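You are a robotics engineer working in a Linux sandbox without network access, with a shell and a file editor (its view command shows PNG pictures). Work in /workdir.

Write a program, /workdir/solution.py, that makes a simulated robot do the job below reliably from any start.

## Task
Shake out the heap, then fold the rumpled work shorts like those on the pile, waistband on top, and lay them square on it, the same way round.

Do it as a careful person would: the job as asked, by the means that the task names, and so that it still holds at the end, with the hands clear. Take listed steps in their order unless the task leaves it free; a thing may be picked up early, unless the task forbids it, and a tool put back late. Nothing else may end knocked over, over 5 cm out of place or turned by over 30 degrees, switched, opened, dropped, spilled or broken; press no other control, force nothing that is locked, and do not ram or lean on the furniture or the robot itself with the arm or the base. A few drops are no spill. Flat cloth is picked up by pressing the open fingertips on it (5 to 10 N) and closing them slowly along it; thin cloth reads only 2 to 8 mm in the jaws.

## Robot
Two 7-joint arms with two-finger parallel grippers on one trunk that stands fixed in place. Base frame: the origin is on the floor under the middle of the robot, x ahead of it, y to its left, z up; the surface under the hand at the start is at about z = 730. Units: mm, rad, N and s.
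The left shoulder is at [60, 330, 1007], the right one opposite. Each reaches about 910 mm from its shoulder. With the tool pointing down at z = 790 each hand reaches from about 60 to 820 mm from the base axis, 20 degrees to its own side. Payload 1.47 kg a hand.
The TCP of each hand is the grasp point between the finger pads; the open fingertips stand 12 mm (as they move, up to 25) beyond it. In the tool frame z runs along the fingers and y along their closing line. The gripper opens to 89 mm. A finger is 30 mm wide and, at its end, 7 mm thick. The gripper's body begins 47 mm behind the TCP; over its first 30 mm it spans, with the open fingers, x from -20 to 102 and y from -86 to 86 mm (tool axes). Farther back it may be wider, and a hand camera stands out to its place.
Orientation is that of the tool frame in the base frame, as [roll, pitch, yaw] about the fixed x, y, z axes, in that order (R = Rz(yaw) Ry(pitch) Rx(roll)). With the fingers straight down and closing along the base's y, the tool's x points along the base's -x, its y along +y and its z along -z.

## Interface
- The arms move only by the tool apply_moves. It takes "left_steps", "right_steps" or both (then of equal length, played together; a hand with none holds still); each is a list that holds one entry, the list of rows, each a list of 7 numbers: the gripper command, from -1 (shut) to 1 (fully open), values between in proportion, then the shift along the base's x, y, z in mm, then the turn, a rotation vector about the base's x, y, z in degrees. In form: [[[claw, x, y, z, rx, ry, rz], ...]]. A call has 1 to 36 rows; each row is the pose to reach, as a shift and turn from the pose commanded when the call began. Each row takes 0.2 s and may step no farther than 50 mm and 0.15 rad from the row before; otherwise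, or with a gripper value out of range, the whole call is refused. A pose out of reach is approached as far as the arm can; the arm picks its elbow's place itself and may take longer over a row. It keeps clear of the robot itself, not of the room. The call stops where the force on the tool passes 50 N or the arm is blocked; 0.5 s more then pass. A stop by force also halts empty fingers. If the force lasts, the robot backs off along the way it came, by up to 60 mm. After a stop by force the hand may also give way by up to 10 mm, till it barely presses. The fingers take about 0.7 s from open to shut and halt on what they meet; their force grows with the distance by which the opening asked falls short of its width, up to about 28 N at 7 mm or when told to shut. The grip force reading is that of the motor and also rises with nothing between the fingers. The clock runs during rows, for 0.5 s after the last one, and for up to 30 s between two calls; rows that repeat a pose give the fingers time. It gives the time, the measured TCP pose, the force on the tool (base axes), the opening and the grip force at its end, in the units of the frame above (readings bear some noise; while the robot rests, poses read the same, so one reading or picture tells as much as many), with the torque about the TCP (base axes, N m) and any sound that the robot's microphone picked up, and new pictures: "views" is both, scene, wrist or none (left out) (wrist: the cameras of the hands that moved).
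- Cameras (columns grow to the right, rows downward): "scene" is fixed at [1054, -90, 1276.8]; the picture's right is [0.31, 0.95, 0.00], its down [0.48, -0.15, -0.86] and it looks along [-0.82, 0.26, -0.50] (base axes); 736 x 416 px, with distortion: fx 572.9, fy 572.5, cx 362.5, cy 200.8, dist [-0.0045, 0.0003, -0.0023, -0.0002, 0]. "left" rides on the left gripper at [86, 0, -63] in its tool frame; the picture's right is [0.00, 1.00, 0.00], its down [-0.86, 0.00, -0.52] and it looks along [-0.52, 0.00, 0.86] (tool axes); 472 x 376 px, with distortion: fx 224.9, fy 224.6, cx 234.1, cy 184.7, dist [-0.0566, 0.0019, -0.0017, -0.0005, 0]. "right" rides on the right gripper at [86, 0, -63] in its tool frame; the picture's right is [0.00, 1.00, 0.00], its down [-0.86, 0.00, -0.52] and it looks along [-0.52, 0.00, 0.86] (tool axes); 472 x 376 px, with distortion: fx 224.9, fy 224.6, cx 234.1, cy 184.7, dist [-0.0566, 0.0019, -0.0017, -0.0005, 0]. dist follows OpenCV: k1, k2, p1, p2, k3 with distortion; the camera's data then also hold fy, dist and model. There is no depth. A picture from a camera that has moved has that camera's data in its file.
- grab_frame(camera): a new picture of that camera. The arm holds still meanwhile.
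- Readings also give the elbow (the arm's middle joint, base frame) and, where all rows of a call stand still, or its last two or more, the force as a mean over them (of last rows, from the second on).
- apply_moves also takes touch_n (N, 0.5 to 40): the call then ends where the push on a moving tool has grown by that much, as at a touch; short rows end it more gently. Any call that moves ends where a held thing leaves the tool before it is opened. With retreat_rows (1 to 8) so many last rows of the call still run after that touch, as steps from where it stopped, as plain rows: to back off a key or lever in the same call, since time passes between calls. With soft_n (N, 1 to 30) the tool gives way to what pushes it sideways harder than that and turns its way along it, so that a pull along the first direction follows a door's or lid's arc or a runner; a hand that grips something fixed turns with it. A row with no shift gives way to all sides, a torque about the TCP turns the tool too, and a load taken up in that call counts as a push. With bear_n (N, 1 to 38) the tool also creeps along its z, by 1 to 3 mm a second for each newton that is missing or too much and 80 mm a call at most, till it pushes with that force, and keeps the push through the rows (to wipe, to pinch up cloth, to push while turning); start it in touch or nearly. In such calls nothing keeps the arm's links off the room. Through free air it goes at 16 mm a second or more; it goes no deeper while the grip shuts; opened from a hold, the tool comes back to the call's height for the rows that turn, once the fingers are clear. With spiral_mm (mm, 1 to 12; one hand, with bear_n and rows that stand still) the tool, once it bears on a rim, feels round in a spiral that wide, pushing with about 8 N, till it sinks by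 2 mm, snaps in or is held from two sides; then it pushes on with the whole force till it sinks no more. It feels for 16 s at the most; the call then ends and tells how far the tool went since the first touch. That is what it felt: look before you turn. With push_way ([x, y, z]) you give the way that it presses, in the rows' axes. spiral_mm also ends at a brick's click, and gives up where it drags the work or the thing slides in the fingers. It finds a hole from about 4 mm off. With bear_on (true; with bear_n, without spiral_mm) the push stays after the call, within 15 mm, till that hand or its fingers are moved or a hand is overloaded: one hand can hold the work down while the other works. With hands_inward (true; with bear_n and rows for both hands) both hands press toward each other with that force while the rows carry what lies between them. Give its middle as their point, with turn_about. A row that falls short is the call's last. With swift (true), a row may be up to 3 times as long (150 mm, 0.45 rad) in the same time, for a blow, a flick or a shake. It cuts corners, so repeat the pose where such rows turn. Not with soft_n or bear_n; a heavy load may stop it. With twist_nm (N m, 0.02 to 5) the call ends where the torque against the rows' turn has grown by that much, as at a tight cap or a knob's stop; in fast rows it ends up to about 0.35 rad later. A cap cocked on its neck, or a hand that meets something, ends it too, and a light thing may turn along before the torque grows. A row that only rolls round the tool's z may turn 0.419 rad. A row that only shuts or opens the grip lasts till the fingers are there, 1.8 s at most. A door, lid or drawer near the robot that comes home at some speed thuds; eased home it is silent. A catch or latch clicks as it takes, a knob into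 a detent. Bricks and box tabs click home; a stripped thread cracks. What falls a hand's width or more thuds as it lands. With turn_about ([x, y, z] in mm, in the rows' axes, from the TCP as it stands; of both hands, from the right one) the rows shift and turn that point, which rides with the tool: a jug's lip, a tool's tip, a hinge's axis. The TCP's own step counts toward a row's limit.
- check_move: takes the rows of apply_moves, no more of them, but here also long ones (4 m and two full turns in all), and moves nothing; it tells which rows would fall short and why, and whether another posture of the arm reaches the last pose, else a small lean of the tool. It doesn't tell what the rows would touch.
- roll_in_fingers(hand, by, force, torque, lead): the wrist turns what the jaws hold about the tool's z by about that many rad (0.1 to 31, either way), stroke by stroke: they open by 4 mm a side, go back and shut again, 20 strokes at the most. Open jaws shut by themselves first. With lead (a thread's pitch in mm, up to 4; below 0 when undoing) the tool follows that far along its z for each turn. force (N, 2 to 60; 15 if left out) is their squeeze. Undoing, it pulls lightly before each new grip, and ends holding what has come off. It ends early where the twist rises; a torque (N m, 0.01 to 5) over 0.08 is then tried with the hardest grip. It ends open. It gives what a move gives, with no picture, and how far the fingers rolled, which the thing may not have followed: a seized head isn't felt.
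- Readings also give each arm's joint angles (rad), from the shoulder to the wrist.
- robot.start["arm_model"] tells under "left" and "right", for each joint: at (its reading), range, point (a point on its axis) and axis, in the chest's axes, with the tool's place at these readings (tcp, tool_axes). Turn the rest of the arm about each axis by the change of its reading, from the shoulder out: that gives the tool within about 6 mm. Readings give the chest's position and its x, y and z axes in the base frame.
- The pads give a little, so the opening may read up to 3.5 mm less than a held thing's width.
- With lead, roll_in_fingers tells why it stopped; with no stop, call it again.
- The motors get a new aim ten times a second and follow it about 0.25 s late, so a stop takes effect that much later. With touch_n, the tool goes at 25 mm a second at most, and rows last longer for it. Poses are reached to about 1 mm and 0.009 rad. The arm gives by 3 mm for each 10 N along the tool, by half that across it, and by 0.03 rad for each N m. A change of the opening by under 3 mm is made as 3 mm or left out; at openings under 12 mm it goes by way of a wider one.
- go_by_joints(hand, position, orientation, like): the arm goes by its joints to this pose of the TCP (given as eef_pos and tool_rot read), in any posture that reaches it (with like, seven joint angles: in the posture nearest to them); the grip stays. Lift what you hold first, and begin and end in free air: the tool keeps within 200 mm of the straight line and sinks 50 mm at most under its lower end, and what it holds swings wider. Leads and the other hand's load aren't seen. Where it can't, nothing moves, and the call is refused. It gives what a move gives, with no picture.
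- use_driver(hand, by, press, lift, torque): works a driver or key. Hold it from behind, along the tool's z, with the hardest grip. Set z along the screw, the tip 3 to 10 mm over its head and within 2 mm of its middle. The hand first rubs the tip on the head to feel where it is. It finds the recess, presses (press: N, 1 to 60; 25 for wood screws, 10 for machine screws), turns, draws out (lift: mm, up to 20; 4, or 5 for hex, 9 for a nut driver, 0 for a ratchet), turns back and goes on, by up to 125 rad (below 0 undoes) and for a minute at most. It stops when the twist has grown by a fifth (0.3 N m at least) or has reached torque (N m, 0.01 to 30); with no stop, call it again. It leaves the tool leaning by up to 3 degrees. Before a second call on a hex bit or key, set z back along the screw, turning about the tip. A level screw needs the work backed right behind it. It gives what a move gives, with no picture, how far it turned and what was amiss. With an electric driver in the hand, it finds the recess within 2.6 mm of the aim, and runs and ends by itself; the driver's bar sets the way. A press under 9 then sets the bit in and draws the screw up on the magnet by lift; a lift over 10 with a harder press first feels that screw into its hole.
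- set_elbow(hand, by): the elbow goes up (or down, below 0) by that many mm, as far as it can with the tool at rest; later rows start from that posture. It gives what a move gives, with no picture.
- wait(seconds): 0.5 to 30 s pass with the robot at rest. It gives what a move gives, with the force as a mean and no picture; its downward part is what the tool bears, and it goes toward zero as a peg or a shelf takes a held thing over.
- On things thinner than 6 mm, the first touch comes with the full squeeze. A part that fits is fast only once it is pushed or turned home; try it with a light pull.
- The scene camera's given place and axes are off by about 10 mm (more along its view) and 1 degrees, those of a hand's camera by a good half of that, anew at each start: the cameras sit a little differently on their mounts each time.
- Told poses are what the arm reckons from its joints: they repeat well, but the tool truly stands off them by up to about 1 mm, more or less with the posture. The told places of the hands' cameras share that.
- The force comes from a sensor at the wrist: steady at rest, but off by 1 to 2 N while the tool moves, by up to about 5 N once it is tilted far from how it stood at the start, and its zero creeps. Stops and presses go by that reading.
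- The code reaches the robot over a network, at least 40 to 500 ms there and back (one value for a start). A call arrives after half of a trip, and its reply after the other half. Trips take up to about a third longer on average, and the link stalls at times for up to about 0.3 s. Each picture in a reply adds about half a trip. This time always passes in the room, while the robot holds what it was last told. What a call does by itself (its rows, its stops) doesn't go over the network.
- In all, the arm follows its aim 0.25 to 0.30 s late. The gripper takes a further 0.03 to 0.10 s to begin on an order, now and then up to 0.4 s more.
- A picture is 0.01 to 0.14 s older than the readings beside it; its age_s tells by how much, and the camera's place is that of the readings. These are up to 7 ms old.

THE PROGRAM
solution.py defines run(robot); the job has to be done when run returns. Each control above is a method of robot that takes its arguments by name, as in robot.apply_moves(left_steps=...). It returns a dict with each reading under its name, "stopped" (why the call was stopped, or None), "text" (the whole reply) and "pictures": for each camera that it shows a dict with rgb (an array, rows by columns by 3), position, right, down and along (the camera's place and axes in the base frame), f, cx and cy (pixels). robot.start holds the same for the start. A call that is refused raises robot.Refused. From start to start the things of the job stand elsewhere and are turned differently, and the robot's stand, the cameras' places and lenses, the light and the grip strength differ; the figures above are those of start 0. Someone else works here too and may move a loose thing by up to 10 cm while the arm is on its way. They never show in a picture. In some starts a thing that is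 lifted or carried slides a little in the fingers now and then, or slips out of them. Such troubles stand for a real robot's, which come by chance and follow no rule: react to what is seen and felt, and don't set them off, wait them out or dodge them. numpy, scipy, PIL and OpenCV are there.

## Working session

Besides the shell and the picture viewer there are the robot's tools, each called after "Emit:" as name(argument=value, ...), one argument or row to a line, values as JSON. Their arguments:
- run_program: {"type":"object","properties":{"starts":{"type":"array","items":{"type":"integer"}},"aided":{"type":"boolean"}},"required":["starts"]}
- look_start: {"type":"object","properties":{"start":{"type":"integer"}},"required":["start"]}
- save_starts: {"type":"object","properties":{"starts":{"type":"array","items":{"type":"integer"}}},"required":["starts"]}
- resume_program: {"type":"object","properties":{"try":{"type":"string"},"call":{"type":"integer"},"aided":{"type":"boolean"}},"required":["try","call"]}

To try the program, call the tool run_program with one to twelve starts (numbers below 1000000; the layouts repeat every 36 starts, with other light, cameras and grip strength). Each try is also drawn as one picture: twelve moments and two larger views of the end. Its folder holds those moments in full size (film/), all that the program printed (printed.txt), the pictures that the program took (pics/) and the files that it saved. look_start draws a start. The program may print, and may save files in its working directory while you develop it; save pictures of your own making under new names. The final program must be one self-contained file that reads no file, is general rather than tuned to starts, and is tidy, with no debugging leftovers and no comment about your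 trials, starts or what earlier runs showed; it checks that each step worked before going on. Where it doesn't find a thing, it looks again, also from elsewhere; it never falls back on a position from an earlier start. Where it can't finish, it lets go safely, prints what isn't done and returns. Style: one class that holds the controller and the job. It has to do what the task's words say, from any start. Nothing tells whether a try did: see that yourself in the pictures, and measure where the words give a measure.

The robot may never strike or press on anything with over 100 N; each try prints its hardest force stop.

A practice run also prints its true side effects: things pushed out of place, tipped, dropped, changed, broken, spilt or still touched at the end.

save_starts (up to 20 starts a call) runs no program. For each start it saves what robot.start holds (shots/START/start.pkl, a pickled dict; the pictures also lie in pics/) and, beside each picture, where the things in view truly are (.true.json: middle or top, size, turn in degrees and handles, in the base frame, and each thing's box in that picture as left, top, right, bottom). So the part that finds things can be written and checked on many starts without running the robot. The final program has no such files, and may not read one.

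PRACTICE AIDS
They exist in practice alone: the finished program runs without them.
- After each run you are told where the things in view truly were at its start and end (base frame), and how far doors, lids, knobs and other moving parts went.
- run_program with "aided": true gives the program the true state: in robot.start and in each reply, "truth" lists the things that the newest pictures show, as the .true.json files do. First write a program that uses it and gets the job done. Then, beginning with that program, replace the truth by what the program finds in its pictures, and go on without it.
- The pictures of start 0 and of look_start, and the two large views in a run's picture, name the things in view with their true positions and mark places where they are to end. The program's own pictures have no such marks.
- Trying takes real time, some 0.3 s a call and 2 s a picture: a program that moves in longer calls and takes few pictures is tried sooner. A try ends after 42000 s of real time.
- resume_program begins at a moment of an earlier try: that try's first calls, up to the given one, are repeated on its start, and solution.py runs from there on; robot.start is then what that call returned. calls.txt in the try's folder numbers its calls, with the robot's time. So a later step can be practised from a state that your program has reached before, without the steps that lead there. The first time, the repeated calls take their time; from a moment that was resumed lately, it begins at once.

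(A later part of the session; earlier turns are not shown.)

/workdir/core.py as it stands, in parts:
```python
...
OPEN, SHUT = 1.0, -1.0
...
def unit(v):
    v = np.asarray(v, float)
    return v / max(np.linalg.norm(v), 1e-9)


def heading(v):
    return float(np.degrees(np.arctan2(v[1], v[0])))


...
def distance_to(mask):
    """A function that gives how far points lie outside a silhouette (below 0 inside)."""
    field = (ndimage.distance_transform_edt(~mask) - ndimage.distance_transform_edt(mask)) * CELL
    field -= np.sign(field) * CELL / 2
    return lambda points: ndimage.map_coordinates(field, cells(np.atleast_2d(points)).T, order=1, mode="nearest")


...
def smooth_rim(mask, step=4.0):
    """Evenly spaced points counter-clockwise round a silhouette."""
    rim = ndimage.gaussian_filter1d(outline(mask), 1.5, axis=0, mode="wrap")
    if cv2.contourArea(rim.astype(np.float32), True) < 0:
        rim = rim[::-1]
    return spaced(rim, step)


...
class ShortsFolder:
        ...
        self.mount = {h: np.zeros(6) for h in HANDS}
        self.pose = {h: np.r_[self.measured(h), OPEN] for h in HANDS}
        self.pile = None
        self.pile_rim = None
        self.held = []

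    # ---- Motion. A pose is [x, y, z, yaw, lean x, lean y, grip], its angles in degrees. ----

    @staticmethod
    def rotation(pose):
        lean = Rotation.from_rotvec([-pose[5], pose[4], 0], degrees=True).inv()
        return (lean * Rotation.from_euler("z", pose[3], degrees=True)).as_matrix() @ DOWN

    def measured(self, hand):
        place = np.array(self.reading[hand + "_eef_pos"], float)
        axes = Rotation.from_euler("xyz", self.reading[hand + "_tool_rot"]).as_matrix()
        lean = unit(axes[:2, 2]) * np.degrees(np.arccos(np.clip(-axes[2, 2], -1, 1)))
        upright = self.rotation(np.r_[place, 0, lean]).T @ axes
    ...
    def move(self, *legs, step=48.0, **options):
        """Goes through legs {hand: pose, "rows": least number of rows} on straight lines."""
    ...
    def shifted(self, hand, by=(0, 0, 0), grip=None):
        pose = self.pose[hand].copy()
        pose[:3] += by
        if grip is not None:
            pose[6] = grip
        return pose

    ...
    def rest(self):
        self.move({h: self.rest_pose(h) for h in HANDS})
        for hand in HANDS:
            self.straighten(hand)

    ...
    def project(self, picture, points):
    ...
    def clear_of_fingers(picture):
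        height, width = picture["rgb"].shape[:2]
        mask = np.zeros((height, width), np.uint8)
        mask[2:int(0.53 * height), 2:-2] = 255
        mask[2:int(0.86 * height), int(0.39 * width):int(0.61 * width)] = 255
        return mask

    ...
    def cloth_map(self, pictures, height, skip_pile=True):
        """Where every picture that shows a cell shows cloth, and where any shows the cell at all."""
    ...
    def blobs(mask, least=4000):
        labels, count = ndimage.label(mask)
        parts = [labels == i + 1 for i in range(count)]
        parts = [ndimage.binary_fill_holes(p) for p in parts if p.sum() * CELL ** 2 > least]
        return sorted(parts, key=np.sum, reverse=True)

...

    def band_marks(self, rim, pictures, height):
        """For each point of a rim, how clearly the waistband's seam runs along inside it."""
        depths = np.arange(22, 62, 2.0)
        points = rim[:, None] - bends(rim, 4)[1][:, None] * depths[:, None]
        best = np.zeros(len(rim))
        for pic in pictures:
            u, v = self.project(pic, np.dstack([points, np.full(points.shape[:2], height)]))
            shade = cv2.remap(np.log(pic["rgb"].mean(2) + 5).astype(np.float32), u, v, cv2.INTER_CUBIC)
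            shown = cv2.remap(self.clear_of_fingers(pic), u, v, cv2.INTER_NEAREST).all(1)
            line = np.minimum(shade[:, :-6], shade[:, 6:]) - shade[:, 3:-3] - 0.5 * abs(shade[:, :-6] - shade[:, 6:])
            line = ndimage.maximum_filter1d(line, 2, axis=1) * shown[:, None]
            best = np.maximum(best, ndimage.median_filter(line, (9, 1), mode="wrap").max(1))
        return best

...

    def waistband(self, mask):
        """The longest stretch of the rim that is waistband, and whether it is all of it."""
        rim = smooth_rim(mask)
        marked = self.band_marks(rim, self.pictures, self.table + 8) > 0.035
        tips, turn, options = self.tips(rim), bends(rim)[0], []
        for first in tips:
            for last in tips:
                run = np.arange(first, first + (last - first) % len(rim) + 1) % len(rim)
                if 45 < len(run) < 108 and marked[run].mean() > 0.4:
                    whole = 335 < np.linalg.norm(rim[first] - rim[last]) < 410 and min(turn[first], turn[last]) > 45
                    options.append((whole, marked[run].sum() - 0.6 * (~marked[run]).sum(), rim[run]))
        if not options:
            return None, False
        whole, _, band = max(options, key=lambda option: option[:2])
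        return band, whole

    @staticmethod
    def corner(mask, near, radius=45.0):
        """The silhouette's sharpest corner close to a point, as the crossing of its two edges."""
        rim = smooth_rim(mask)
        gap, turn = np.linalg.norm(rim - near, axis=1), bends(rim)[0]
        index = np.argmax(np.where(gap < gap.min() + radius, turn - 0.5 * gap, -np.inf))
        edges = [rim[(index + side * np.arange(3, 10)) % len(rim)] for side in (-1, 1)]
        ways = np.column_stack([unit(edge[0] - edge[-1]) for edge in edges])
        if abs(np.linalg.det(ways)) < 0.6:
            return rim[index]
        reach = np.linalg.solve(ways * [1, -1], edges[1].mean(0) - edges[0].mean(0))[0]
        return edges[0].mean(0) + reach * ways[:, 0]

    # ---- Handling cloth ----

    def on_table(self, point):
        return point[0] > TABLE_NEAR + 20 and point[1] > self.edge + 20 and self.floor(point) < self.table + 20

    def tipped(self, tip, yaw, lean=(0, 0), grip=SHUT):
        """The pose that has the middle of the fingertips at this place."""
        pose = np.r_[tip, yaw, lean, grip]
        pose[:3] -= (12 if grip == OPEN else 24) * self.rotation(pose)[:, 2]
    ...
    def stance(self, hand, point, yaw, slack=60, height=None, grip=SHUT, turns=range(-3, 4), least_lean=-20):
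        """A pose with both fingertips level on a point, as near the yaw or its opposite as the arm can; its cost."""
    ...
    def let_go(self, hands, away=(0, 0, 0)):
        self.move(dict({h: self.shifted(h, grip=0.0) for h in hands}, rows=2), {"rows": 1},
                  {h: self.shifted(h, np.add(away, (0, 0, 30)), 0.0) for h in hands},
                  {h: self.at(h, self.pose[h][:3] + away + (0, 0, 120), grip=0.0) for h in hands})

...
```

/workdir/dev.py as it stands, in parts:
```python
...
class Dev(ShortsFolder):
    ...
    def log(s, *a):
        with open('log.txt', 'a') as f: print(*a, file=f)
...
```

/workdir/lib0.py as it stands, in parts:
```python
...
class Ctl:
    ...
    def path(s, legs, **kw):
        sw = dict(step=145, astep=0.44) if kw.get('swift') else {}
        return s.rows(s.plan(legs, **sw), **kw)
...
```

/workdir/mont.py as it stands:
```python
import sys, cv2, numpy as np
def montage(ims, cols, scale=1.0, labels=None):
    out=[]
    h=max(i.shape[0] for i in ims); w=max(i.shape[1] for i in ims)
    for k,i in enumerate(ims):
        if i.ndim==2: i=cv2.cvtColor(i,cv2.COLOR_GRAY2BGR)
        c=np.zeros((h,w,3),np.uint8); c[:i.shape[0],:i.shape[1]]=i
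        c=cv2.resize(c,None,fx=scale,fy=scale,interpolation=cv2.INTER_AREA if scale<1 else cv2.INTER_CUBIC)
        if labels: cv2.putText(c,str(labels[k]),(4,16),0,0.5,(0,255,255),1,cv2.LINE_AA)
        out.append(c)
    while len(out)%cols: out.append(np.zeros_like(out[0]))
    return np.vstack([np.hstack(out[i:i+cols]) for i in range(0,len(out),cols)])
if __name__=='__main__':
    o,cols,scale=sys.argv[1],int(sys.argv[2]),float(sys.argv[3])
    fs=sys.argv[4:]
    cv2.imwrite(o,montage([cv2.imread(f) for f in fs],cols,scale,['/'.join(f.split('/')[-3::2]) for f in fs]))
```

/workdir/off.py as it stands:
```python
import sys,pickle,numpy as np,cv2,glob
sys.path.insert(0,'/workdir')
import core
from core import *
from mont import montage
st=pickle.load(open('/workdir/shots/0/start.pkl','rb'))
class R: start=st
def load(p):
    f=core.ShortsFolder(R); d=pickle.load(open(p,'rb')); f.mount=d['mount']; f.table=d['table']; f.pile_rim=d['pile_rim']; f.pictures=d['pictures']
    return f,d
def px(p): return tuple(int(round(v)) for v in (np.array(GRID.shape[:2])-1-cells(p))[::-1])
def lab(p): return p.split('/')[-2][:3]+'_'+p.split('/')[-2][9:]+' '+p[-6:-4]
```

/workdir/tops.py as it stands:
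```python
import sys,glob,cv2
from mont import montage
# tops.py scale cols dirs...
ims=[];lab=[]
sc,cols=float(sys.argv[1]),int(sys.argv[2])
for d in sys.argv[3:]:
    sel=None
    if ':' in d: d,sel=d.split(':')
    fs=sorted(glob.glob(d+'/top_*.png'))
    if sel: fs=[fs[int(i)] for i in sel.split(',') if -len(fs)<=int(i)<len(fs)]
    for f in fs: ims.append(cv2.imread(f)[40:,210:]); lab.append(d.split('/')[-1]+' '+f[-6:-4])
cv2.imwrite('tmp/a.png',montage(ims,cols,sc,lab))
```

View /workdir/tmp/a.png

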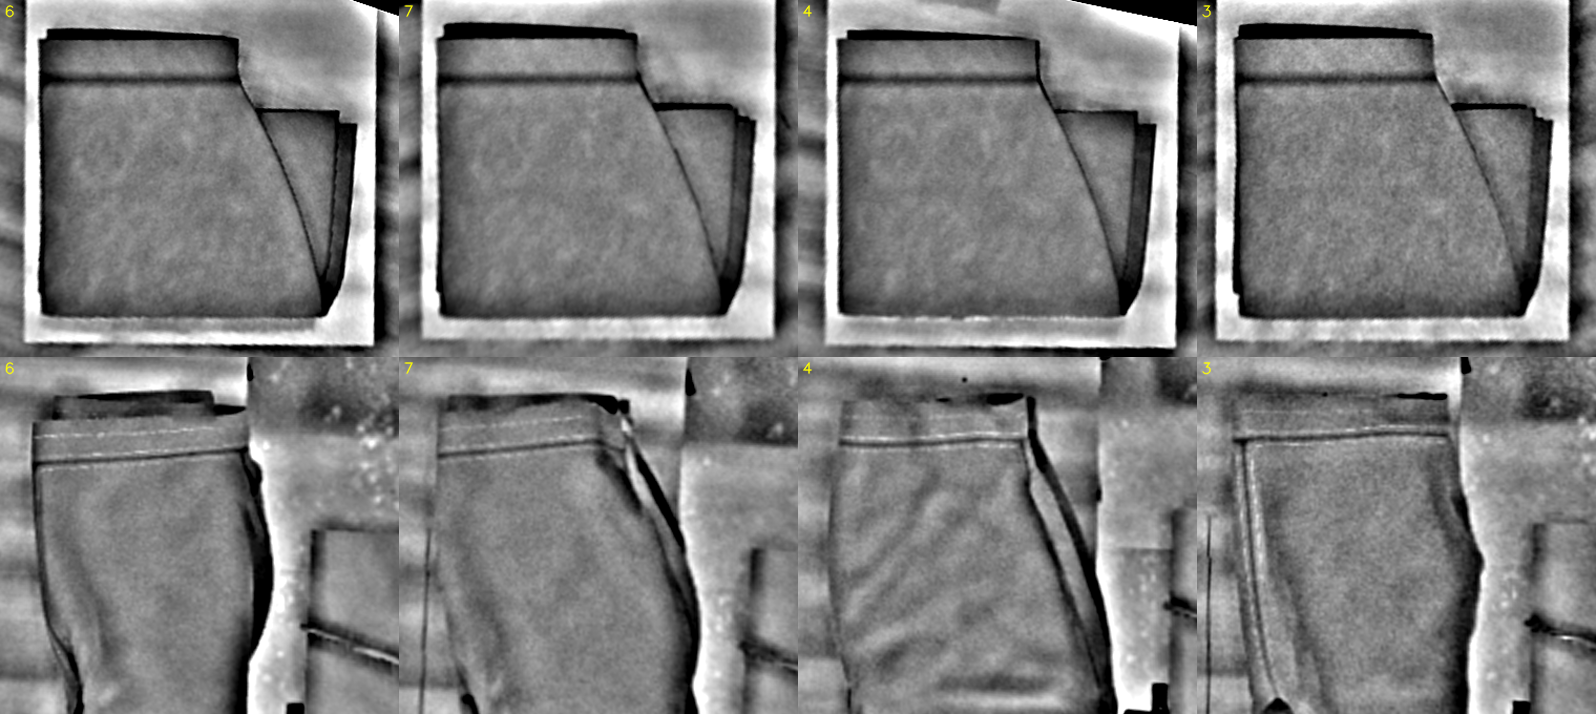

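```bash
cd /workdir
cat > tmp/f2.py <<'E'
import sys; sys.path.insert(0,'/workdir')
from off import *
ims=[];lb=[]
for p in sorted(glob.glob('runs/01[79]_*/top_*.pkl')):
    f,d=load(p)
    if d['tag'] not in ('pair','one','end') or d['mask'] is None: continue
    m=d['mask']
    if m.sum()*4<70000: continue
    band,whole=f.waistband(m)
    if band is None: continue
    w=np.array(d['truth']['own_corners'])[2:,:2]; n=np.array(d['truth']['neck'][:2])
    L=np.linalg.norm(band[0]-band[-1])
    im=cv2.imread(p[:-3]+'png')
    cv2.polylines(im,[np.array([px(q) for q in band])],False,(0,0,255) if whole else (0,255,255),2)
    ims.append(im[90:420,240:600]); lb.append('%s %d'%(lab(p),L))
print(len(ims))
cv2.imwrite('tmp/a.png',montage(ims[:63],9,0.49,lb))
E
python tmp/f2.py
```

```text
35
```

View /workdir/tmp/a.png

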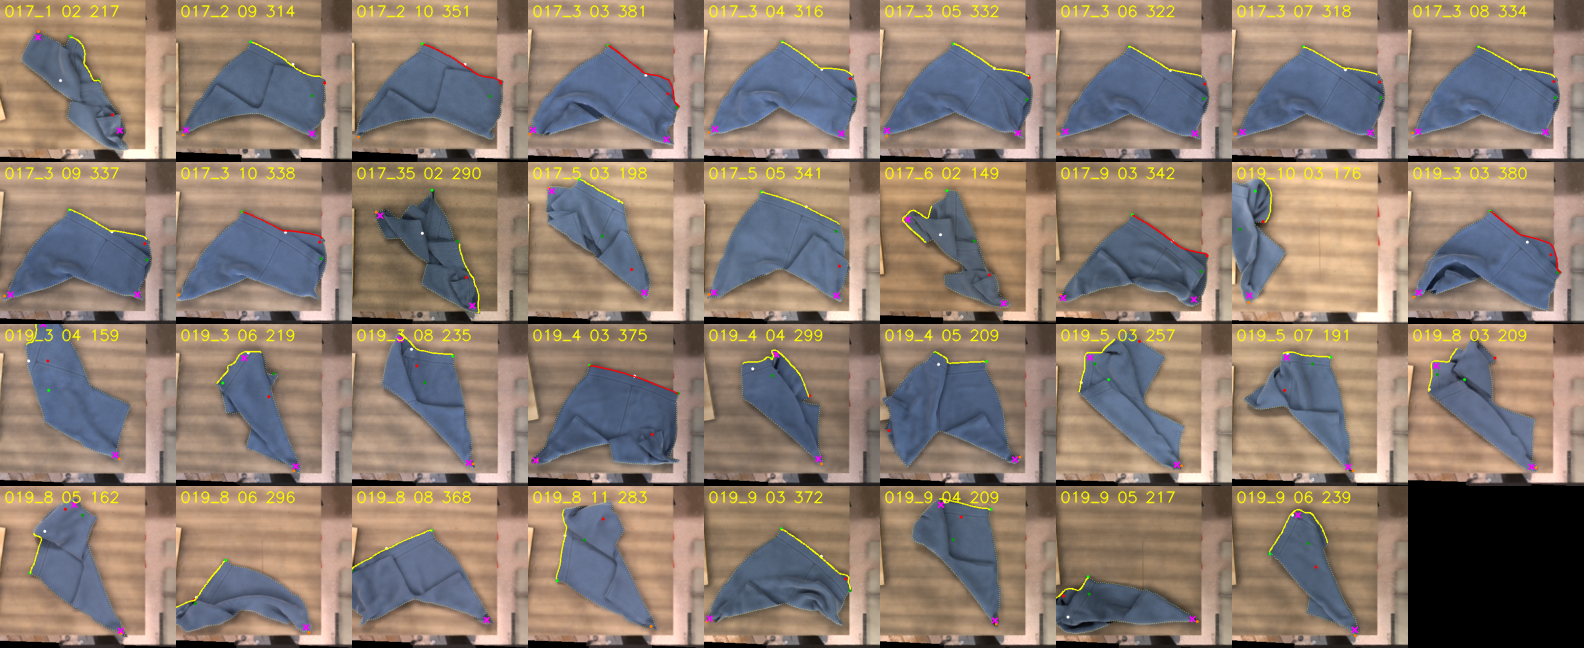

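```bash
cd /workdir && grep -nE "stopped|==|REF|left the|slip|sound" runs/019_start10/log.txt | grep -v "changed by as much" | cut -c1-330 | head -50; echo; grep -lE "left the|no longer|slip" runs/01[0-9]_*/log.txt; grep -hoE "stopped in row [0-9]+[^;]*" runs/01[0-9]_*/log.txt | sed 's/row [0-9]*//' | sort | uniq -c
```

```text
20:== {'waist': 'D', 's': 100, 'inset': 28, 'arc': ((0.06, 0.28), (0.25, 0.66), (0.5, 0.86), (0.75, 0.76), (0.94, 0.4), (1, 0)), 'sweep': 25, 'over': 30, 'lean': 55, 'pat': False} 730.0817183972326 729.5002028854254 -79.0 [516. 605.  -1.]
21:== saved  call 19 [533.0, 217.0, 763.0] [516.0, 607.0, 766.0] [516. 605.  -1.]
32:== one [[436, 333, 754, -54, 0, 0, -1]]
46:== saved  call 42 [519.0, 163.0, 744.0] [519.0, 682.0, 766.0] [519. 677.  -1.]
47:== pair [[709, 426, 754, 72, 0, 0, -1], [305, -4, 754, 35, -4, -3, -1]]
54:#49 apply {'swift': True} t153.9 r19 l[561, 465, 1260] F[0.1, -0.9, -1.3] w3.3/7 e348 q[-0.4, -0.1, 1.8] r[560, -105, 1258] F[-0.7, 0.5, 0.4] w0.3/0 e-311 q[0.3, 0.0, -1.0] stopped in row 3 (right hand): the held thing left the tool; the commanded pose is now the measured one
61:== saved  call 55 [612.0, 469.0, 752.0] [519.0, 682.0, 766.0] [519. 677.  -1.]
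62:== one [[294, 448, 756, -17, -14, 4, -1]]
69:#62 apply {'swift': True} t201.8 r39 l[599, 197, 1397] F[0.6, -1.3, -0.4] w0.0/23 e312 q[-0.7, 0.0, 0.2] stopped in row 9 (left hand): the held thing left the tool; the commanded pose is now the measured one
76:== saved  call 68 [626.0, 190.0, 758.0] [519.0, 682.0, 766.0] [519. 677.  -1.]
77:== one [[440, 171, 754, 12, 0, 0, -1]]
91:== saved  call 81 [551.0, 216.0, 744.0] [519.0, 682.0, 766.0] [519. 677.  -1.]
92:== pair [[770, 331, 754, 2, 5, 0, -1], [287, 28, 754, 34, 0, 0, -1]]
108:== saved  call 96 [463.0, 203.0, 737.0] [519.0, 682.0, 766.0] [519. 677.  -1.]
109:== waist [[666, 322, 754, -48, 0, 0, -1], [613, 10, 754, 33, 0, 0, -1]]
131:== saved  call 117 [496.0, 175.0, 734.0] [519.0, 682.0, 766.0] [519. 677.  -1.]
132:== flat fit [ 7.284e+02  1.698e+02 -4.000e-01] [ 3.7  8.4 14.2 30.9] {'name': 'blue work shorts', 'centre': [496.0, 175.0, 734.0], 'corners': [[280.0, 444.0, 755.0], [260.0, -116.0, 730.0], [719.0, -11.0, 731.0], [725.0, 352.0, 764.0]], 'top_z': 767.0, 'own_corners': [[285.0, 438.0, 743.0], [260.0, -114.0, 716.0], [719.0, -1
133:== half fold [[618, 367, 754, -25, 0, 0, -1], [345, 437, 756, 80, 6, 34, -1], [616, -26], [344, -106]]
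142:#126 apply  t395.1 r24 l[615, 18, 860] F[-0.1, -0.5, 0.2] w0.0/13 e268 q[0.5, -0.4, 1.0] r[346, -41, 906] F[0.0, 0.9, -0.9] w3.3/21 e-305 q[0.4, 0.0, -0.6] stopped in row 5 (left hand): the held thing left the tool; the commanded pose is now the measured one
148:== saved half call 131 [473.0, 26.0, 741.0] [519.0, 682.0, 766.0] [519. 677.  -1.]
149:== pair [[686, 124, 754, 46, 0, 0, -1], [273, -54, 756, 169, -29, 6, -1]]
165:== saved  call 146 [356.0, 204.0, 745.0] [519.0, 682.0, 766.0] [519. 677.  -1.]
166:== one [[299, -37, 754, -146, 0, 0, -1]]
173:#153 apply {'swift': True} t492.9 r30 l[599, 201, 1307] F[0.1, -0.4, 0.9] w0.0/23 e333 q[-0.0, -0.0, 0.2] stopped in row 4 (left hand): the held thing left the tool; the commanded pose is now the measured one
180:== saved  call 159 [615.0, 206.0, 758.0] [519.0, 682.0, 766.0] [519. 677.  -1.]
181:== one [[499, 141, 754, 23, 0, 0, -1]]
195:== saved  call 172 [506.0, 165.0, 749.0] [519.0, 682.0, 766.0] [519. 677.  -1.]
196:== pair [[732, 278, 754, 31, 0, 0, -1], [304, 22, 754, 31, 0, 0, -1]]
212:== saved  call 187 [420.0, 152.0, 740.0] [519.0, 682.0, 766.0] [519. 677.  -1.]

runs/012_start35/log.txt
runs/015_start1/log.txt
runs/017_start3/log.txt
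runs/017_start8/log.txt
runs/019_start10/log.txt
      1 stopped in  (left hand): the arm was blocked
      1 stopped in  (left hand): the arm was blocked (arm near the other arm)
    135 stopped in  (left hand): the force on the tool changed by as much as was asked
      4 stopped in  (left hand): the force on the tool passed its limit at 50 N (the readings are from after the stop)
      6 stopped in  (left hand): the held thing left the tool
      5 stopped in  (right hand): the arm was blocked (forearm on something outside)
     25 stopped in  (right hand): the force on the tool changed by as much as was asked
      3 stopped in  (right hand): the held thing left the tool
```

```bash
cd /workdir && python tops.py 0.55 7 runs/019_start10; cat runs/019_start10/printed.txt | tail -20; tail -5 runs/019_start10/log.txt | cut -c1-300
```

```text
not unfolded
#184 apply  t593.8 r1 l[300, 475, 895] F[-0.1, -0.5, -0.3] w44.7/0 e329 q[-0.4, -0.3, 1.3] r[300, -34, 896] F[-0.4, 0.9, -0.1] w44.1/0 e-317 q[0.4, 0.1, -0.8]
#185 apply  t597.3 r4 r[481, -261, 1051] F[-0.2, 1.2, 0.2] w88.8/0 e-326 q[0.1, 0.0, 0.2]
#186 apply  t601.8 r6 l[564, 173, 1140] F[-0.2, -0.5, 0.5] w88.8/0 e333 q[-0.2, -0.1, 0.4]
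#187 apply  t604.4 r3 l[345, 175, 1154] F[-0.5, -0.7, -0.1] w88.8/0 e403 q[-0.0, -0.0, 0.5]
== saved  call 187 [420.0, 152.0, 740.0] [519.0, 682.0, 766.0] [519. 677.  -1.]
```

View /workdir/tmp/a.png

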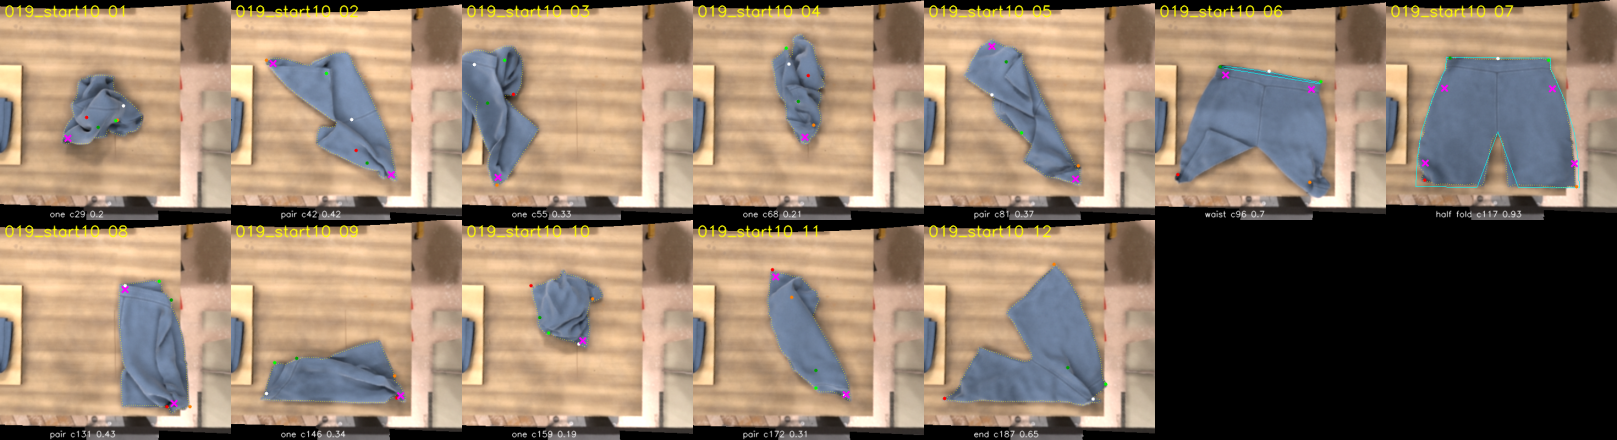

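```bash
cd /workdir && for d in 012_start35 015_start1 017_start3 017_start8; do echo $d; grep -B3 "left the tool" runs/$d/log.txt | cut -c1-210; done; sed -n 47,56p runs/019_start10/log.txt | cut -c1-200; sed -n 62,70p runs/019_start10/log.txt | cut -c1-200; sed -n 137,143p runs/019_start10/log.txt | cut -c1-200
```

```text
012_start35
#57 apply {'bear_n': 7.0} t151.2 r16 l[260, 430, 768] F[1.0, 1.2, 8.0] w59.5/0 e341 q[-0.5, -0.2, -0.2] r[304, -40, 758] F[0.0, -0.1, 0.0] w60.5/0 e-253 q[0.1, -0.1, -0.4]
#58 apply {'bear_n': 7.0} t159.2 r143 l[260, 429, 768] F[1.3, 2.0, 8.1] w2.8/6 e341 q[-0.5, -0.2, -0.2] r[305, -39, 759] F[1.3, 0.0, 7.0] w5.9/11 e-253 q[0.1, -0.1, -0.3]
#59 apply  t160.5 r22 l[258, 429, 791] F[1.6, 1.7, -0.2] w2.4/4 e344 q[-0.5, -0.2, -0.2] r[304, -41, 779] F[0.3, 0.0, -0.5] w4.9/25 e-265 q[0.1, -0.1, -0.4]
#60 apply  t165.1 r56 l[558, 375, 1328] F[-0.8, -0.7, 0.0] w0.7/0 e332 q[-0.3, 0.0, -0.2] r[558, -57, 1326] F[-0.3, -1.2, -2.1] w4.9/26 e-291 q[-0.0, -0.0, -0.7] stopped in row 18 (left hand): the held thing le
--
#68 apply  t190.7 r5 l[807, 6, 854] F[-0.9, -1.2, 1.3] w58.8/0 e240 q[0.2, -0.1, -0.2] r[262, -53, 854] F[0.2, -0.1, 0.0] w60.5/0 e-304 q[0.2, 0.2, 0.4]
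#69 apply  t191.8 r6 l[807, 6, 768] F[-1.2, -1.2, 1.4] w58.8/0 e235 q[0.2, -0.1, -0.2] r[261, -53, 768] F[0.6, 0.2, 0.2] w60.5/0 e-264 q[0.2, 0.1, 0.4]
#70 apply {'bear_n': 7.0} t193.0 r13 l[809, 4, 764] F[-1.0, -1.1, 2.0] w58.8/0 e233 q[0.2, -0.1, -0.2] r[260, -54, 760] F[0.2, 0.1, 0.1] w60.5/0 e-260 q[0.2, 0.1, 0.4]
#71 apply {'bear_n': 7.0} t196.4 r43 l[815, 2, 762] F[-1.3, -1.2, 2.6] w33.9/1 e231 q[0.2, -0.1, -0.2] r[259, -53, 757] F[0.1, -0.1, 0.0] w36.0/0 e-260 q[0.2, 0.1, 0.4] stopped in row 2 (right hand): the held t
015_start1
#14 apply  t43.2 r3 l[681, 641, 860] F[-0.4, 0.0, 0.1] w76.0/0 e425 q[-0.2, 0.2, -0.2]
#15 apply  t44.5 r1 l[681, 642, 772] F[-0.3, -0.2, 0.9] w76.0/0 e433 q[-0.2, 0.2, -0.2]
#16 apply {'bear_n': 25} t46.8 r5 l[684, 644, 759] F[-5.9, -2.0, 15.0] w74.5/7 e436 q[-0.2, 0.2, -0.2]
#17 apply {'bear_n': 25} t48.0 r5 l[681, 634, 760] F[0.0, -0.5, 0.4] w76.0/0 e429 q[-0.2, 0.2, -0.2] stopped in row 3 (left hand): the held thing left the tool; the commanded pose is now the measured one
017_start3
#52 apply  t146.1 r6 l[309, 498, 855] F[0.0, -0.2, -0.2] w60.1/0 e348 q[-0.5, -0.3, 1.7] r[269, -47, 853] F[-0.3, -0.3, -0.1] w60.1/0 e-288 q[0.7, 0.0, 0.0]
#53 apply  t147.1 r3 l[309, 498, 769] F[0.2, -0.3, -0.1] w60.1/0 e361 q[-0.6, -0.2, 1.6] r[268, -47, 766] F[-0.1, -0.4, -0.3] w60.1/0 e-269 q[0.6, -0.2, 0.2]
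#54 apply {'bear_n': 7.0} t148.2 r9 l[309, 498, 761] F[0.0, -0.1, -0.1] w60.1/0 e361 q[-0.6, -0.1, 1.6] r[267, -49, 758] F[-0.3, -0.3, -0.1] w60.1/0 e-267 q[0.6, -0.2, 0.2]
#55 apply {'bear_n': 7.0} t150.4 r21 l[310, 498, 756] F[0.0, -0.2, 1.1] w33.9/0 e361 q[-0.7, -0.1, 1.5] r[267, -48, 758] F[-0.3, -0.4, -0.1] w35.9/0 e-266 q[0.6, -0.2, 0.2] stopped in row 2 (right hand): the he
017_start8
#76 apply  t203.7 r4 l[695, 358, 766] F[-0.2, -0.3, -0.3] w35.5/0 e289 q[-0.4, 0.4, -0.7] r[386, 434, 769] F[0.6, 0.0, -1.0] w36.0/0 e-75 q[0.4, -0.4, -0.1]
#77 apply {'bear_n': 7.0} t205.0 r12 l[695, 357, 758] F[-0.1, -0.2, 0.5] w35.5/0 e288 q[-0.4, 0.4, -0.7] r[387, 440, 761] F[0.9, -0.2, -0.7] w36.0/0 e-70 q[0.4, -0.4, -0.1]
#78 apply {'bear_n': 7.0} t206.7 r23 l[688, 343, 758] F[-1.1, 1.8, 6.0] w7.2/3 e281 q[-0.4, 0.4, -0.7] r[392, 445, 760] F[2.8, -1.5, 4.3] w3.1/27 e-67 q[0.4, -0.4, -0.2]
#79 apply  t208.1 r19 l[688, 341, 778] F[-0.3, -0.2, -0.2] w0.0/15 e283 q[-0.4, 0.3, -0.7] r[388, 444, 778] F[1.0, -0.2, -0.9] w1.9/28 e-69 q[0.4, -0.4, -0.1] stopped in row 1 (left hand): the held thing left t
== pair [[709, 426, 754, 72, 0, 0, -1], [305, -4, 754, 35, -4, -3, -1]]
#43 apply  t128.5 r6 l[706, 426, 848] F[-0.8, -0.2, -0.2] w59.7/0 e335 q[-0.3, 0.2, 1.0] r[305, -3, 854] F[-0.3, 0.3, 0.4] w59.7/0 e-285 q[0.6, 0.0, 0.3]
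#44 apply  t130.1 r8 l[706, 426, 763] F[-0.5, -0.1, -0.2] w59.7/0 e332 q[-0.3, 0.3, 0.9] r[304, -4, 768] F[0.0, 0.8, 0.3] w59.7/0 e-262 q[0.6, -0.2, 0.5]
#45 apply {'bear_n': 7.0} t131.7 r16 l[706, 426, 753] F[-0.3, -0.4, 0.1] w59.7/0 e331 q[-0.3, 0.3, 0.9] r[304, -4, 760] F[-0.1, -0.1, 0.4] w59.7/0 e-261 q[0.6, -0.2, 0.5]
#46 apply {'bear_n': 7.0} t145.3 r208 l[710, 425, 755] F[1.5, -1.5, 6.9] w8.1/20 e331 q[-0.3, 0.3, 0.9] r[305, -5, 756] F[0.3, -2.4, 6.7] w2.1/4 e-259 q[0.5, -0.3, 0.5]
#47 apply  t146.7 r18 l[706, 426, 772] F[-0.2, -0.1, -0.2] w3.3/7 e331 q[-0.3, 0.3, 0.9] r[303, -5, 778] F[0.0, 0.5, 0.0] w2.1/5 e-266 q[0.6, -0.2, 0.4]
#48 apply  t151.9 r49 l[561, 464, 1330] F[0.3, -1.4, -0.8] w3.3/7 e342 q[-0.5, 0.0, 1.7] r[560, -105, 1328] F[-0.7, 1.2, -0.9] w2.1/4 e-303 q[0.4, -0.1, -0.9]
#49 apply {'swift': True} t153.9 r19 l[561, 465, 1260] F[0.1, -0.9, -1.3] w3.3/7 e348 q[-0.4, -0.1, 1.8] r[560, -105, 1258] F[-0.7, 0.5, 0.4] w0.3/0 e-311 q[0.3, 0.0, -1.0] stopped in row 3 (right han
#50 apply  t160.8 r85 l[300, 474, 775] F[0.2, -0.1, 0.7] w3.3/7 e356 q[-0.5, -0.1, 1.6] r[299, -34, 774] F[-0.1, 0.5, 0.0] w0.3/0 e-268 q[0.5, -0.1, -0.4]
#51 apply  t163.5 r53 l[299, 475, 894] F[-0.1, -0.2, -0.1] w44.1/0 e335 q[-0.4, -0.3, 1.7] r[300, -34, 894] F[-0.2, 0.3, -0.6] w44.4/0 e-311 q[0.5, 0.1, -0.6]
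== one [[294, 448, 756, -17, -14, 4, -1]]
#56 apply  t179.3 r6 l[294, 449, 896] F[-0.2, -0.5, 0.3] w70.5/0 e471 q[-0.9, -0.7, -0.1]
#57 apply  t181.2 r13 l[294, 448, 770] F[-0.1, -0.1, -0.2] w70.5/0 e444 q[-1.4, -0.8, -0.1]
#58 apply {'bear_n': 7.0} t182.8 r19 l[292, 448, 762] F[-0.1, -0.2, -0.1] w70.5/0 e441 q[-1.5, -0.8, -0.1]
#59 apply {'bear_n': 7.0} t192.1 r171 l[292, 449, 760] F[0.0, -0.7, 7.3] w4.5/6 e438 q[-1.5, -0.8, -0.1]
#60 apply  t193.3 r21 l[291, 448, 784] F[0.0, -0.2, -0.1] w3.9/6 e448 q[-1.3, -0.8, -0.1]
#61 apply  t198.6 r91 l[598, 200, 1398] F[0.4, -0.4, -2.3] w3.9/6 e311 q[-0.6, 0.0, 0.2]
#62 apply {'swift': True} t201.8 r39 l[599, 197, 1397] F[0.6, -1.3, -0.4] w0.0/23 e312 q[-0.7, 0.0, 0.2] stopped in row 9 (left hand): the held thing left the tool; the commanded pose is now the measu
#63 apply  t209.0 r22 l[311, 41, 780] F[-0.2, -0.5, 0.3] w0.0/23 e265 q[-0.2, 0.1, 0.8]
#121 apply {'bear_n': 7.0} t383.3 r53 l[620, 368, 756] F[-0.6, 1.6, 6.1] w1.2/22 e295 q[-0.3, 0.3, -0.7] r[350, 448, 761] F[0.7, -2.0, 6.7] w3.3/22 e-68 q[0.4, -0.5, -0.1]
#122 apply  t384.6 r28 l[618, 366, 777] F[-0.7, -0.3, 0.1] w0.9/21 e296 q[-0.4, 0.3, -0.7] r[347, 447, 779] F[0.3, 0.6, -0.2] w3.3/22 e-72 q[0.4, -0.4, -0.1]
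#123 apply  t388.4 r45 l[616, 267, 892] F[-0.3, -0.2, 0.2] w0.9/21 e363 q[0.6, -0.3, 0.1] r[346, 308, 949] F[-0.1, 0.5, -0.5] w3.3/22 e-135 q[0.5, -0.3, -0.1]
#124 apply  t390.9 r28 l[616, 170, 931] F[-1.0, -0.5, 0.7] w0.9/20 e333 q[0.6, -0.3, 0.4] r[346, 173, 1004] F[0.9, 0.9, -1.0] w3.3/22 e-215 q[0.5, -0.2, -0.2]
#125 apply  t393.1 r25 l[615, 71, 910] F[-1.7, -1.4, 0.2] w0.9/21 e298 q[0.6, -0.3, 0.8] r[346, 34, 977] F[1.0, 0.5, -1.5] w3.3/22 e-292 q[0.5, 0.0, -0.5]
#126 apply  t395.1 r24 l[615, 18, 860] F[-0.1, -0.5, 0.2] w0.0/13 e268 q[0.5, -0.4, 1.0] r[346, -41, 906] F[0.0, 0.9, -0.9] w3.3/21 e-305 q[0.4, 0.0, -0.6] stopped in row 5 (left hand): the held thing
#127 apply  t400.1 r46 l[614, -22, 920] F[-0.2, -0.5, 0.4] w39.9/0 e243 q[0.5, -0.3, 1.0] r[345, -81, 966] F[-0.1, 0.2, -0.2] w39.9/0 e-326 q[0.3, 0.1, -0.8]
```

```bash
cd /workdir && python - <<'E'
import glob,re,numpy as np
rows=[]
for f in glob.glob('runs/01[79]_*/log.txt'):
    L=open(f).read().split('\n')
    for i,l in enumerate(L[:-2]):
        if 'bear_n' in l and 'bear_n' in L[i-1] and re.search(r' w[0-9]\.[0-9]/',l):
            t=float(re.search(r' t([0-9.]+)',l)[1])-float(re.search(r' t([0-9.]+)',L[i-1])[1])
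            a=re.findall(r' w([0-9.]+)/([0-9]+)',l); b=re.findall(r' w([0-9.]+)/([0-9]+)',L[i+1]); c=re.findall(r' w([0-9.]+)/([0-9]+)',L[i+2])
            for x,y,z in zip(a,b,c): rows.append((t,*map(float,x),*map(float,y),*map(float,z)))
r=np.array(rows); print(len(r))
ok=r[:,3]>0.8
print(np.histogram(r[ok,4],bins=[0,3,5,7,9,12,16,20,24,30]))
for lo,hi in ((0.8,2),(2,3),(3,4),(4,6),(6,10)):
    s=ok&(r[:,3]>=lo)&(r[:,3]<hi); print(lo,hi,s.sum(),np.sort(r[s,4]).astype(int).tolist())
print('empty',r[~ok,4])
print('dur',np.percentile(r[:,0],[10,50,75,90]))
print('change',np.percentile(r[ok,4]-r[ok,2],[5,25,50,75,95]))
E
```

```text
280
(array([  0,  18,  27,  28,  30,  19,  14,  24, 117]), array([ 0,  3,  5,  7,  9, 12, 16, 20, 24, 30]))
0.8 2 7 [4, 10, 21, 26, 28, 28, 28]
2 3 48 [4, 5, 5, 5, 6, 6, 7, 7, 7, 10, 11, 11, 12, 12, 13, 18, 18, 20, 20, 20, 22, 24, 24, 25, 26, 26, 26, 26, 26, 26, 27, 27, 27, 28, 28, 28, 28, 28, 28, 28, 28, 28, 28, 28, 28, 28, 28, 29]
3 4 79 [3, 3, 4, 4, 4, 4, 4, 4, 5, 5, 6, 6, 6, 6, 6, 6, 6, 6, 6, 6, 7, 7, 7, 8, 8, 8, 8, 8, 8, 8, 8, 9, 9, 9, 9, 9, 9, 10, 10, 11, 13, 18, 20, 22, 26, 27, 27, 28, 28, 28, 28, 28, 28, 28, 28, 28, 28, 28, 28, 28, 28, 28, 28, 28, 28, 28, 28, 28, 28, 28, 28, 28, 28, 28, 28, 28, 28, 28, 28]
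4 6 68 [3, 4, 4, 4, 4, 4, 4, 4, 5, 5, 5, 5, 6, 6, 6, 6, 6, 7, 7, 7, 8, 8, 8, 9, 13, 16, 17, 18, 18, 19, 19, 20, 21, 22, 22, 23, 26, 26, 26, 27, 28, 28, 28, 28, 28, 28, 28, 28, 28, 28, 28, 28, 28, 28, 28, 28, 28, 28, 28, 28, 28, 28, 28, 28, 28, 28, 28, 28]
6 10 73 [6, 7, 7, 8, 8, 8, 8, 8, 8, 9, 9, 9, 9, 9, 9, 10, 10, 10, 10, 11, 11, 11, 11, 11, 11, 12, 12, 12, 13, 13, 13, 13, 13, 14, 14, 14, 14, 15, 15, 16, 16, 18, 18, 19, 20, 20, 21, 21, 21, 22, 22, 22, 22, 23, 23, 23, 24, 24, 24, 24, 24, 25, 25, 25, 25, 26, 26, 26, 26, 27, 27, 27, 28]
empty [ 0. 21. 15.]
dur [1.9  4.65 8.4  8.8 ]
change [-3.2 -1.   0.   0.  20. ]
```

```bash
cd /workdir && cat > tmp/grip.py <<'E'

def run(robot):
    s = Dev(robot); s.edge = -78; s.pile = np.array([540., 900, 0])
    s.rest()
    t = robot.start['truth'][0]
    c = np.array(t['centre'][:2]); res = {}
    g = lambda w: w/44.5-1
    for k in range(12):
        cor = np.array(t['corners'][k % 4][:2]); p = cor + 25*unit(c-cor)
        pose = s.stance('left', p, heading(cor-c))[0]
        pose[6] = g(60)
        s.move({'left': pose+[0, 0, 110, 0, 0, 0, 0]}, {'left': pose+[0, 0, 14, 0, 0, 0, 0]})
        s.move({'left': s.shifted('left')}, {'rows': 2}, bear_n=7)
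        m = 'ABCD'[(k+k//4) % 4]; t0 = s.reading['t']
        if m == 'A': s.move({'left': s.shifted('left', grip=SHUT), 'rows': 5}, {'rows': 2}, bear_n=7)
        if m == 'B': s.move({'left': s.shifted('left', grip=g(20)), 'rows': 3}, {'left': s.shifted('left', grip=SHUT)}, {'rows': 1}, bear_n=7)
        if m == 'C':
            s.move({'left': s.shifted('left', grip=g(20)), 'rows': 3}, bear_n=7); s.move({'left': s.shifted('left', grip=SHUT)}, bear_n=7)
        if m == 'D': s.move({'left': s.shifted('left', grip=SHUT)}, {'rows': 1}, bear_n=7)
        a = (s.reading['left_width'], s.reading['left_finger_force'], round(s.reading['t']-t0, 1))
        s.move({'left': s.shifted('left', (0, 0, 25))})
        res.setdefault(m, []).append(a+(s.reading['left_width'], s.reading['left_finger_force']))
        s.move({'left': s.shifted('left', (0, 0, -15))}); s.let_go(['left'])
    for m in sorted(res): print(m, res[m])
E
cat core.py dev.py tmp/grip.py > solution.py
```

```text
(no output)
```

Emit:
run_program(
  starts=[10,2],
  aided=true,
)

```text
start 10: the program ran to its end; ended at 196 s after 77 calls; force stops 0; side effects: none; picture: runs/020_start10/film.png
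truly, at the start (base frame, mm): blue work shorts middle [533.0, 217.0, 763.0], its own corners (two of the hem, then the upper outer ends) [[511.0, 264.0, 731.0], [502.0, 151.0, 731.0], [501.0, 158.0, 761.0], [476.0, 222.0, 732.0]], the middle of its top edge [554.0, 130.0, 782.0], 20% lying open; folded blue work shorts middle [516.0, 607.0, 766.0], turned -90.0 degrees; folded blue work shorts middle [508.0, 605.0, 750.0], turned -92.0 degrees; clothes board middle [520.0, 612.0, 736.0], turned -91.0 degrees
truly, at the end (base frame, mm): blue work shorts middle [530.0, 221.0, 759.0], its own corners (two of the hem, then the upper outer ends) [[509.0, 261.0, 731.0], [499.0, 162.0, 731.0], [496.0, 156.0, 767.0], [470.0, 225.0, 732.0]], the middle of its top edge [532.0, 132.0, 779.0], 20% lying open; folded blue work shorts middle [516.0, 607.0, 766.0], turned -90.0 degrees; clothes board middle [520.0, 612.0, 736.0], turned -91.0 degrees; folded blue work shorts middle [508.0, 605.0, 750.0], turned -92.0 degrees
A [(10.8, 24.9, 3.8, 10.5, 24.6), (6.0, 10.2, 8.3, 4.8, 28.3), (3.9, 27.9, 4.0, 3.9, 27.8)]
B [(9.9, 24.7, 4.1, 8.4, 27.7), (9.9, 26.3, 3.4, 9.3, 24.7), (5.1, 28.2, 4.2, 4.8, 27.9)]
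C [(4.5, 27.9, 4.5, 4.5, 28.2), (9.3, 29.0, 4.2, 8.1, 26.6), (8.4, 20.2, 4.5, 8.4, 19.5)]
D [(6.9, 18.1, 2.8, 5.1, 28.0), (4.8, 6.5, 6.3, 5.1, 6.8), (8.4, 24.1, 2.8, 7.5, 21.6)]

start 2: the program ran to its end; ended at 165 s after 77 calls; force stops 0; side effects: none; picture: runs/020_start2/film.png
truly, at the start (base frame, mm): blue work shorts middle [533.0, 217.0, 763.0], its own corners (two of the hem, then the upper outer ends) [[511.0, 264.0, 731.0], [502.0, 151.0, 731.0], [501.0, 158.0, 761.0], [476.0, 222.0, 732.0]], the middle of its top edge [554.0, 130.0, 782.0], 20% lying open
truly, at the end (base frame, mm): blue work shorts middle [531.0, 222.0, 758.0], its own corners (two of the hem, then the upper outer ends) [[507.0, 262.0, 731.0], [499.0, 168.0, 731.0], [496.0, 158.0, 767.0], [468.0, 223.0, 732.0]], the middle of its top edge [533.0, 132.0, 778.0], 20% lying open; folded blue work shorts middle [482.0, 616.0, 766.0], turned -81.0 degrees; clothes board middle [485.0, 621.0, 736.0], turned -83.0 degrees; folded blue work shorts middle [476.0, 619.0, 750.0], turned -84.0 degrees
A [(10.5, 25.0, 3.8, 9.9, 23.6), (8.2, 14.2, 8.1, 6.8, 11.3), (4.1, 27.4, 4.0, 4.1, 27.9)]
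B [(7.5, 25.0, 3.5, 7.1, 23.8), (9.9, 27.5, 3.3, 9.5, 25.6), (6.8, 11.7, 7.5, 6.5, 10.5)]
C [(4.1, 28.0, 4.6, 3.7, 27.6), (8.2, 27.2, 3.3, 7.5, 24.8), (8.8, 24.7, 3.6, 8.8, 24.3)]
D [(6.5, 22.2, 2.3, 6.1, 20.5), (4.4, 6.3, 5.8, 4.4, 5.5), (8.8, 28.0, 2.9, 8.5, 27.8)]
```

```bash
cd /workdir && cp core.py tmp/core019.py && cp exp.py tmp/exp019.py && cp dev.py tmp/dev019.py
python - <<'E'
s=open('core.py').read()
a=s.index('    def band_marks(self'); b=s.index('    @staticmethod\n    def tips(rim)')
s=s[:a]+'''    def trace_seam(self, start, along, inward, length, height):
        """Follows the thin dark line under the waistband, whose upper edge sets out from start.

        Returns how clear it is and its points."""
        steps, depths = np.arange(0, length, 4.0), np.arange(-20, 104, 2.0)
        points = start + steps[:, None, None] * along + depths[:, None] * inward
        dark = np.zeros((len(steps), len(depths) - 6))
        for pic in self.pictures:
            u, v = self.project(pic, np.dstack([points, np.full(points.shape[:2], height)]))
            shade = cv2.remap(np.log(pic["rgb"].mean(2) + 5).astype(np.float32), u, v, cv2.INTER_CUBIC)
            shown = cv2.remap(self.clear_of_fingers(pic), u, v, cv2.INTER_NEAREST)[:, 3:-3] > 0
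            line = np.minimum(shade[:, :-6], shade[:, 6:]) - shade[:, 3:-3] - 0.5 * abs(shade[:, :-6] - shade[:, 6:])
            dark = np.maximum(dark, shown * ndimage.median_filter(ndimage.maximum_filter1d(line, 2, axis=1), (5, 1)))
        score = np.clip(dark / 0.035, 0, 2) - 1
        score[0] -= 1e3 * (abs(depths[3:-3] - 42) > 14)
        for row, last in zip(score[1:], score):
            row += np.maximum(last, ndimage.maximum_filter1d(last, 3) - 1)
        end, depth = np.unravel_index(np.argmax(score), score.shape)
        seam = []
        for step in range(end, -1, -1):
            if seam:
                depth = np.argmax(score[step] - np.abs(np.arange(score.shape[1]) - depth) ** 10.0)
            seam.insert(0, points[step, depth + 3])
        return score.max(), np.array(seam)

'''+s[b:]
a=s.index('    def waistband(self, mask)'); b=s.index('    @staticmethod\n    def corner(')
c=s.index('    # ---- Handling cloth')
s=s[:a]+'''    def waistband(self, mask):
        """The waistband's upper edge, from a corner on as far as it shows: (points, way inward, whether whole)."""
        rim, distance = smooth_rim(mask), distance_to(mask)
        tips, options = self.tips(rim), [(18, None, None, False)]
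        for tip in tips:
            for side in (1, -1):
                run = rim[(tip + side * np.arange(8, 38)) % len(rim)]
                along = unit(run[-1] - run[0])
                inward = side * np.array([-along[1], along[0]])
                if abs((run - run[0]) @ inward).max() > 12:
                    continue
                start = run.mean(0) + ((rim[tip] - run.mean(0)) @ along) * along
                score, seam = self.trace_seam(start, along, inward, 390, self.table + 8)
                if len(seam) > 45 and abs(distance(seam[14:36]) + 47).max() < 22:
                    edge = seam - 42 * inward
                    edge[0] = rim[tip]
                    last = min(rim[tips], key=lambda point: np.linalg.norm(point - edge[-1]))
                    whole = 335 < np.linalg.norm(last - edge[0]) < 410 and abs((last - edge[-1]) @ inward) < 25 \\
                        and np.linalg.norm(last - edge[-1]) < 70
                    if whole:
                        edge[-1] = last
                    options.append((score + 20 * whole, edge, inward, whole))
        return max(options, key=lambda option: option[0])[1:]

'''+s[c:]
open('core.py','w').write(s)
E
cat > tmp/f2.py <<'E'
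import sys; sys.path.insert(0,'/workdir')
from off import *
ims=[];lb=[];miss=[];ml=[]
for p in sorted(glob.glob(sys.argv[1])):
    f,d=load(p)
    if d['tag'] not in ('pair','one','end','waist','hold_by_tips','hang_by_one','hold_by_waist') : continue
    m=d['mask']
    if m is None: m=f.blobs(f.cloth_map(f.pictures,f.table+6)[0],12000)[0]
    band,inw,whole=f.waistband(m)
    w=np.array(d['truth']['own_corners'])[2:,:2]
    im=cv2.imread(p[:-3]+'png')
    if band is None:
        if np.linalg.norm(w[0]-w[1])>280: miss.append(im[90:420,240:600]); ml.append(lab(p))
        continue
    L=np.linalg.norm(band[0]-band[-1])
    e=min(np.linalg.norm(band[[0,-1]]-ww,axis=1).max() for ww in (w,w[::-1]))
    if whole and e<25: print(lab(p),'ok %d'%e,end='; '); continue
    cv2.polylines(im,[np.array([px(q) for q in band])],False,(0,0,255) if whole else (0,255,255),3)
    ims.append(im[90:420,240:600]); lb.append('%s %d'%(lab(p),L))
print(len(ims),len(miss))
cv2.imwrite('tmp/a.png',montage((ims+miss)[:63],9,0.49,lb+['M'+x for x in ml]))
E
time python tmp/f2.py 'runs/01[79]_*/top_*.pkl'
```

```text
017_0 04 ok 8; 017_1 03 ok 5; 017_12 06 ok 11; 017_3 03 ok 9; 017_31 06 ok 5; 017_35 03 ok 4; 017_4 03 ok 5; 017_5 06 ok 11; 017_5 07 ok 17; 017_6 03 ok 5; 017_8 04 ok 5; 017_9 04 ok 4; 017_9 05 ok 12; 019_1 03 ok 4; 019_1 05 ok 7; 019_10 06 ok 9; 019_11 06 ok 6; 019_2 03 ok 9; 019_2 05 ok 5; 019_3 03 ok 10; 019_3 09 ok 4; 019_4 03 ok 4; 019_4 07 ok 6; 019_4 08 ok 9; 019_5 10 ok 10; 019_6 03 ok 6; 019_7 03 ok 4; 019_9 03 ok 4; 25 19
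real	0m20.398s
user	0m18.307s
sys	0m1.694s
```

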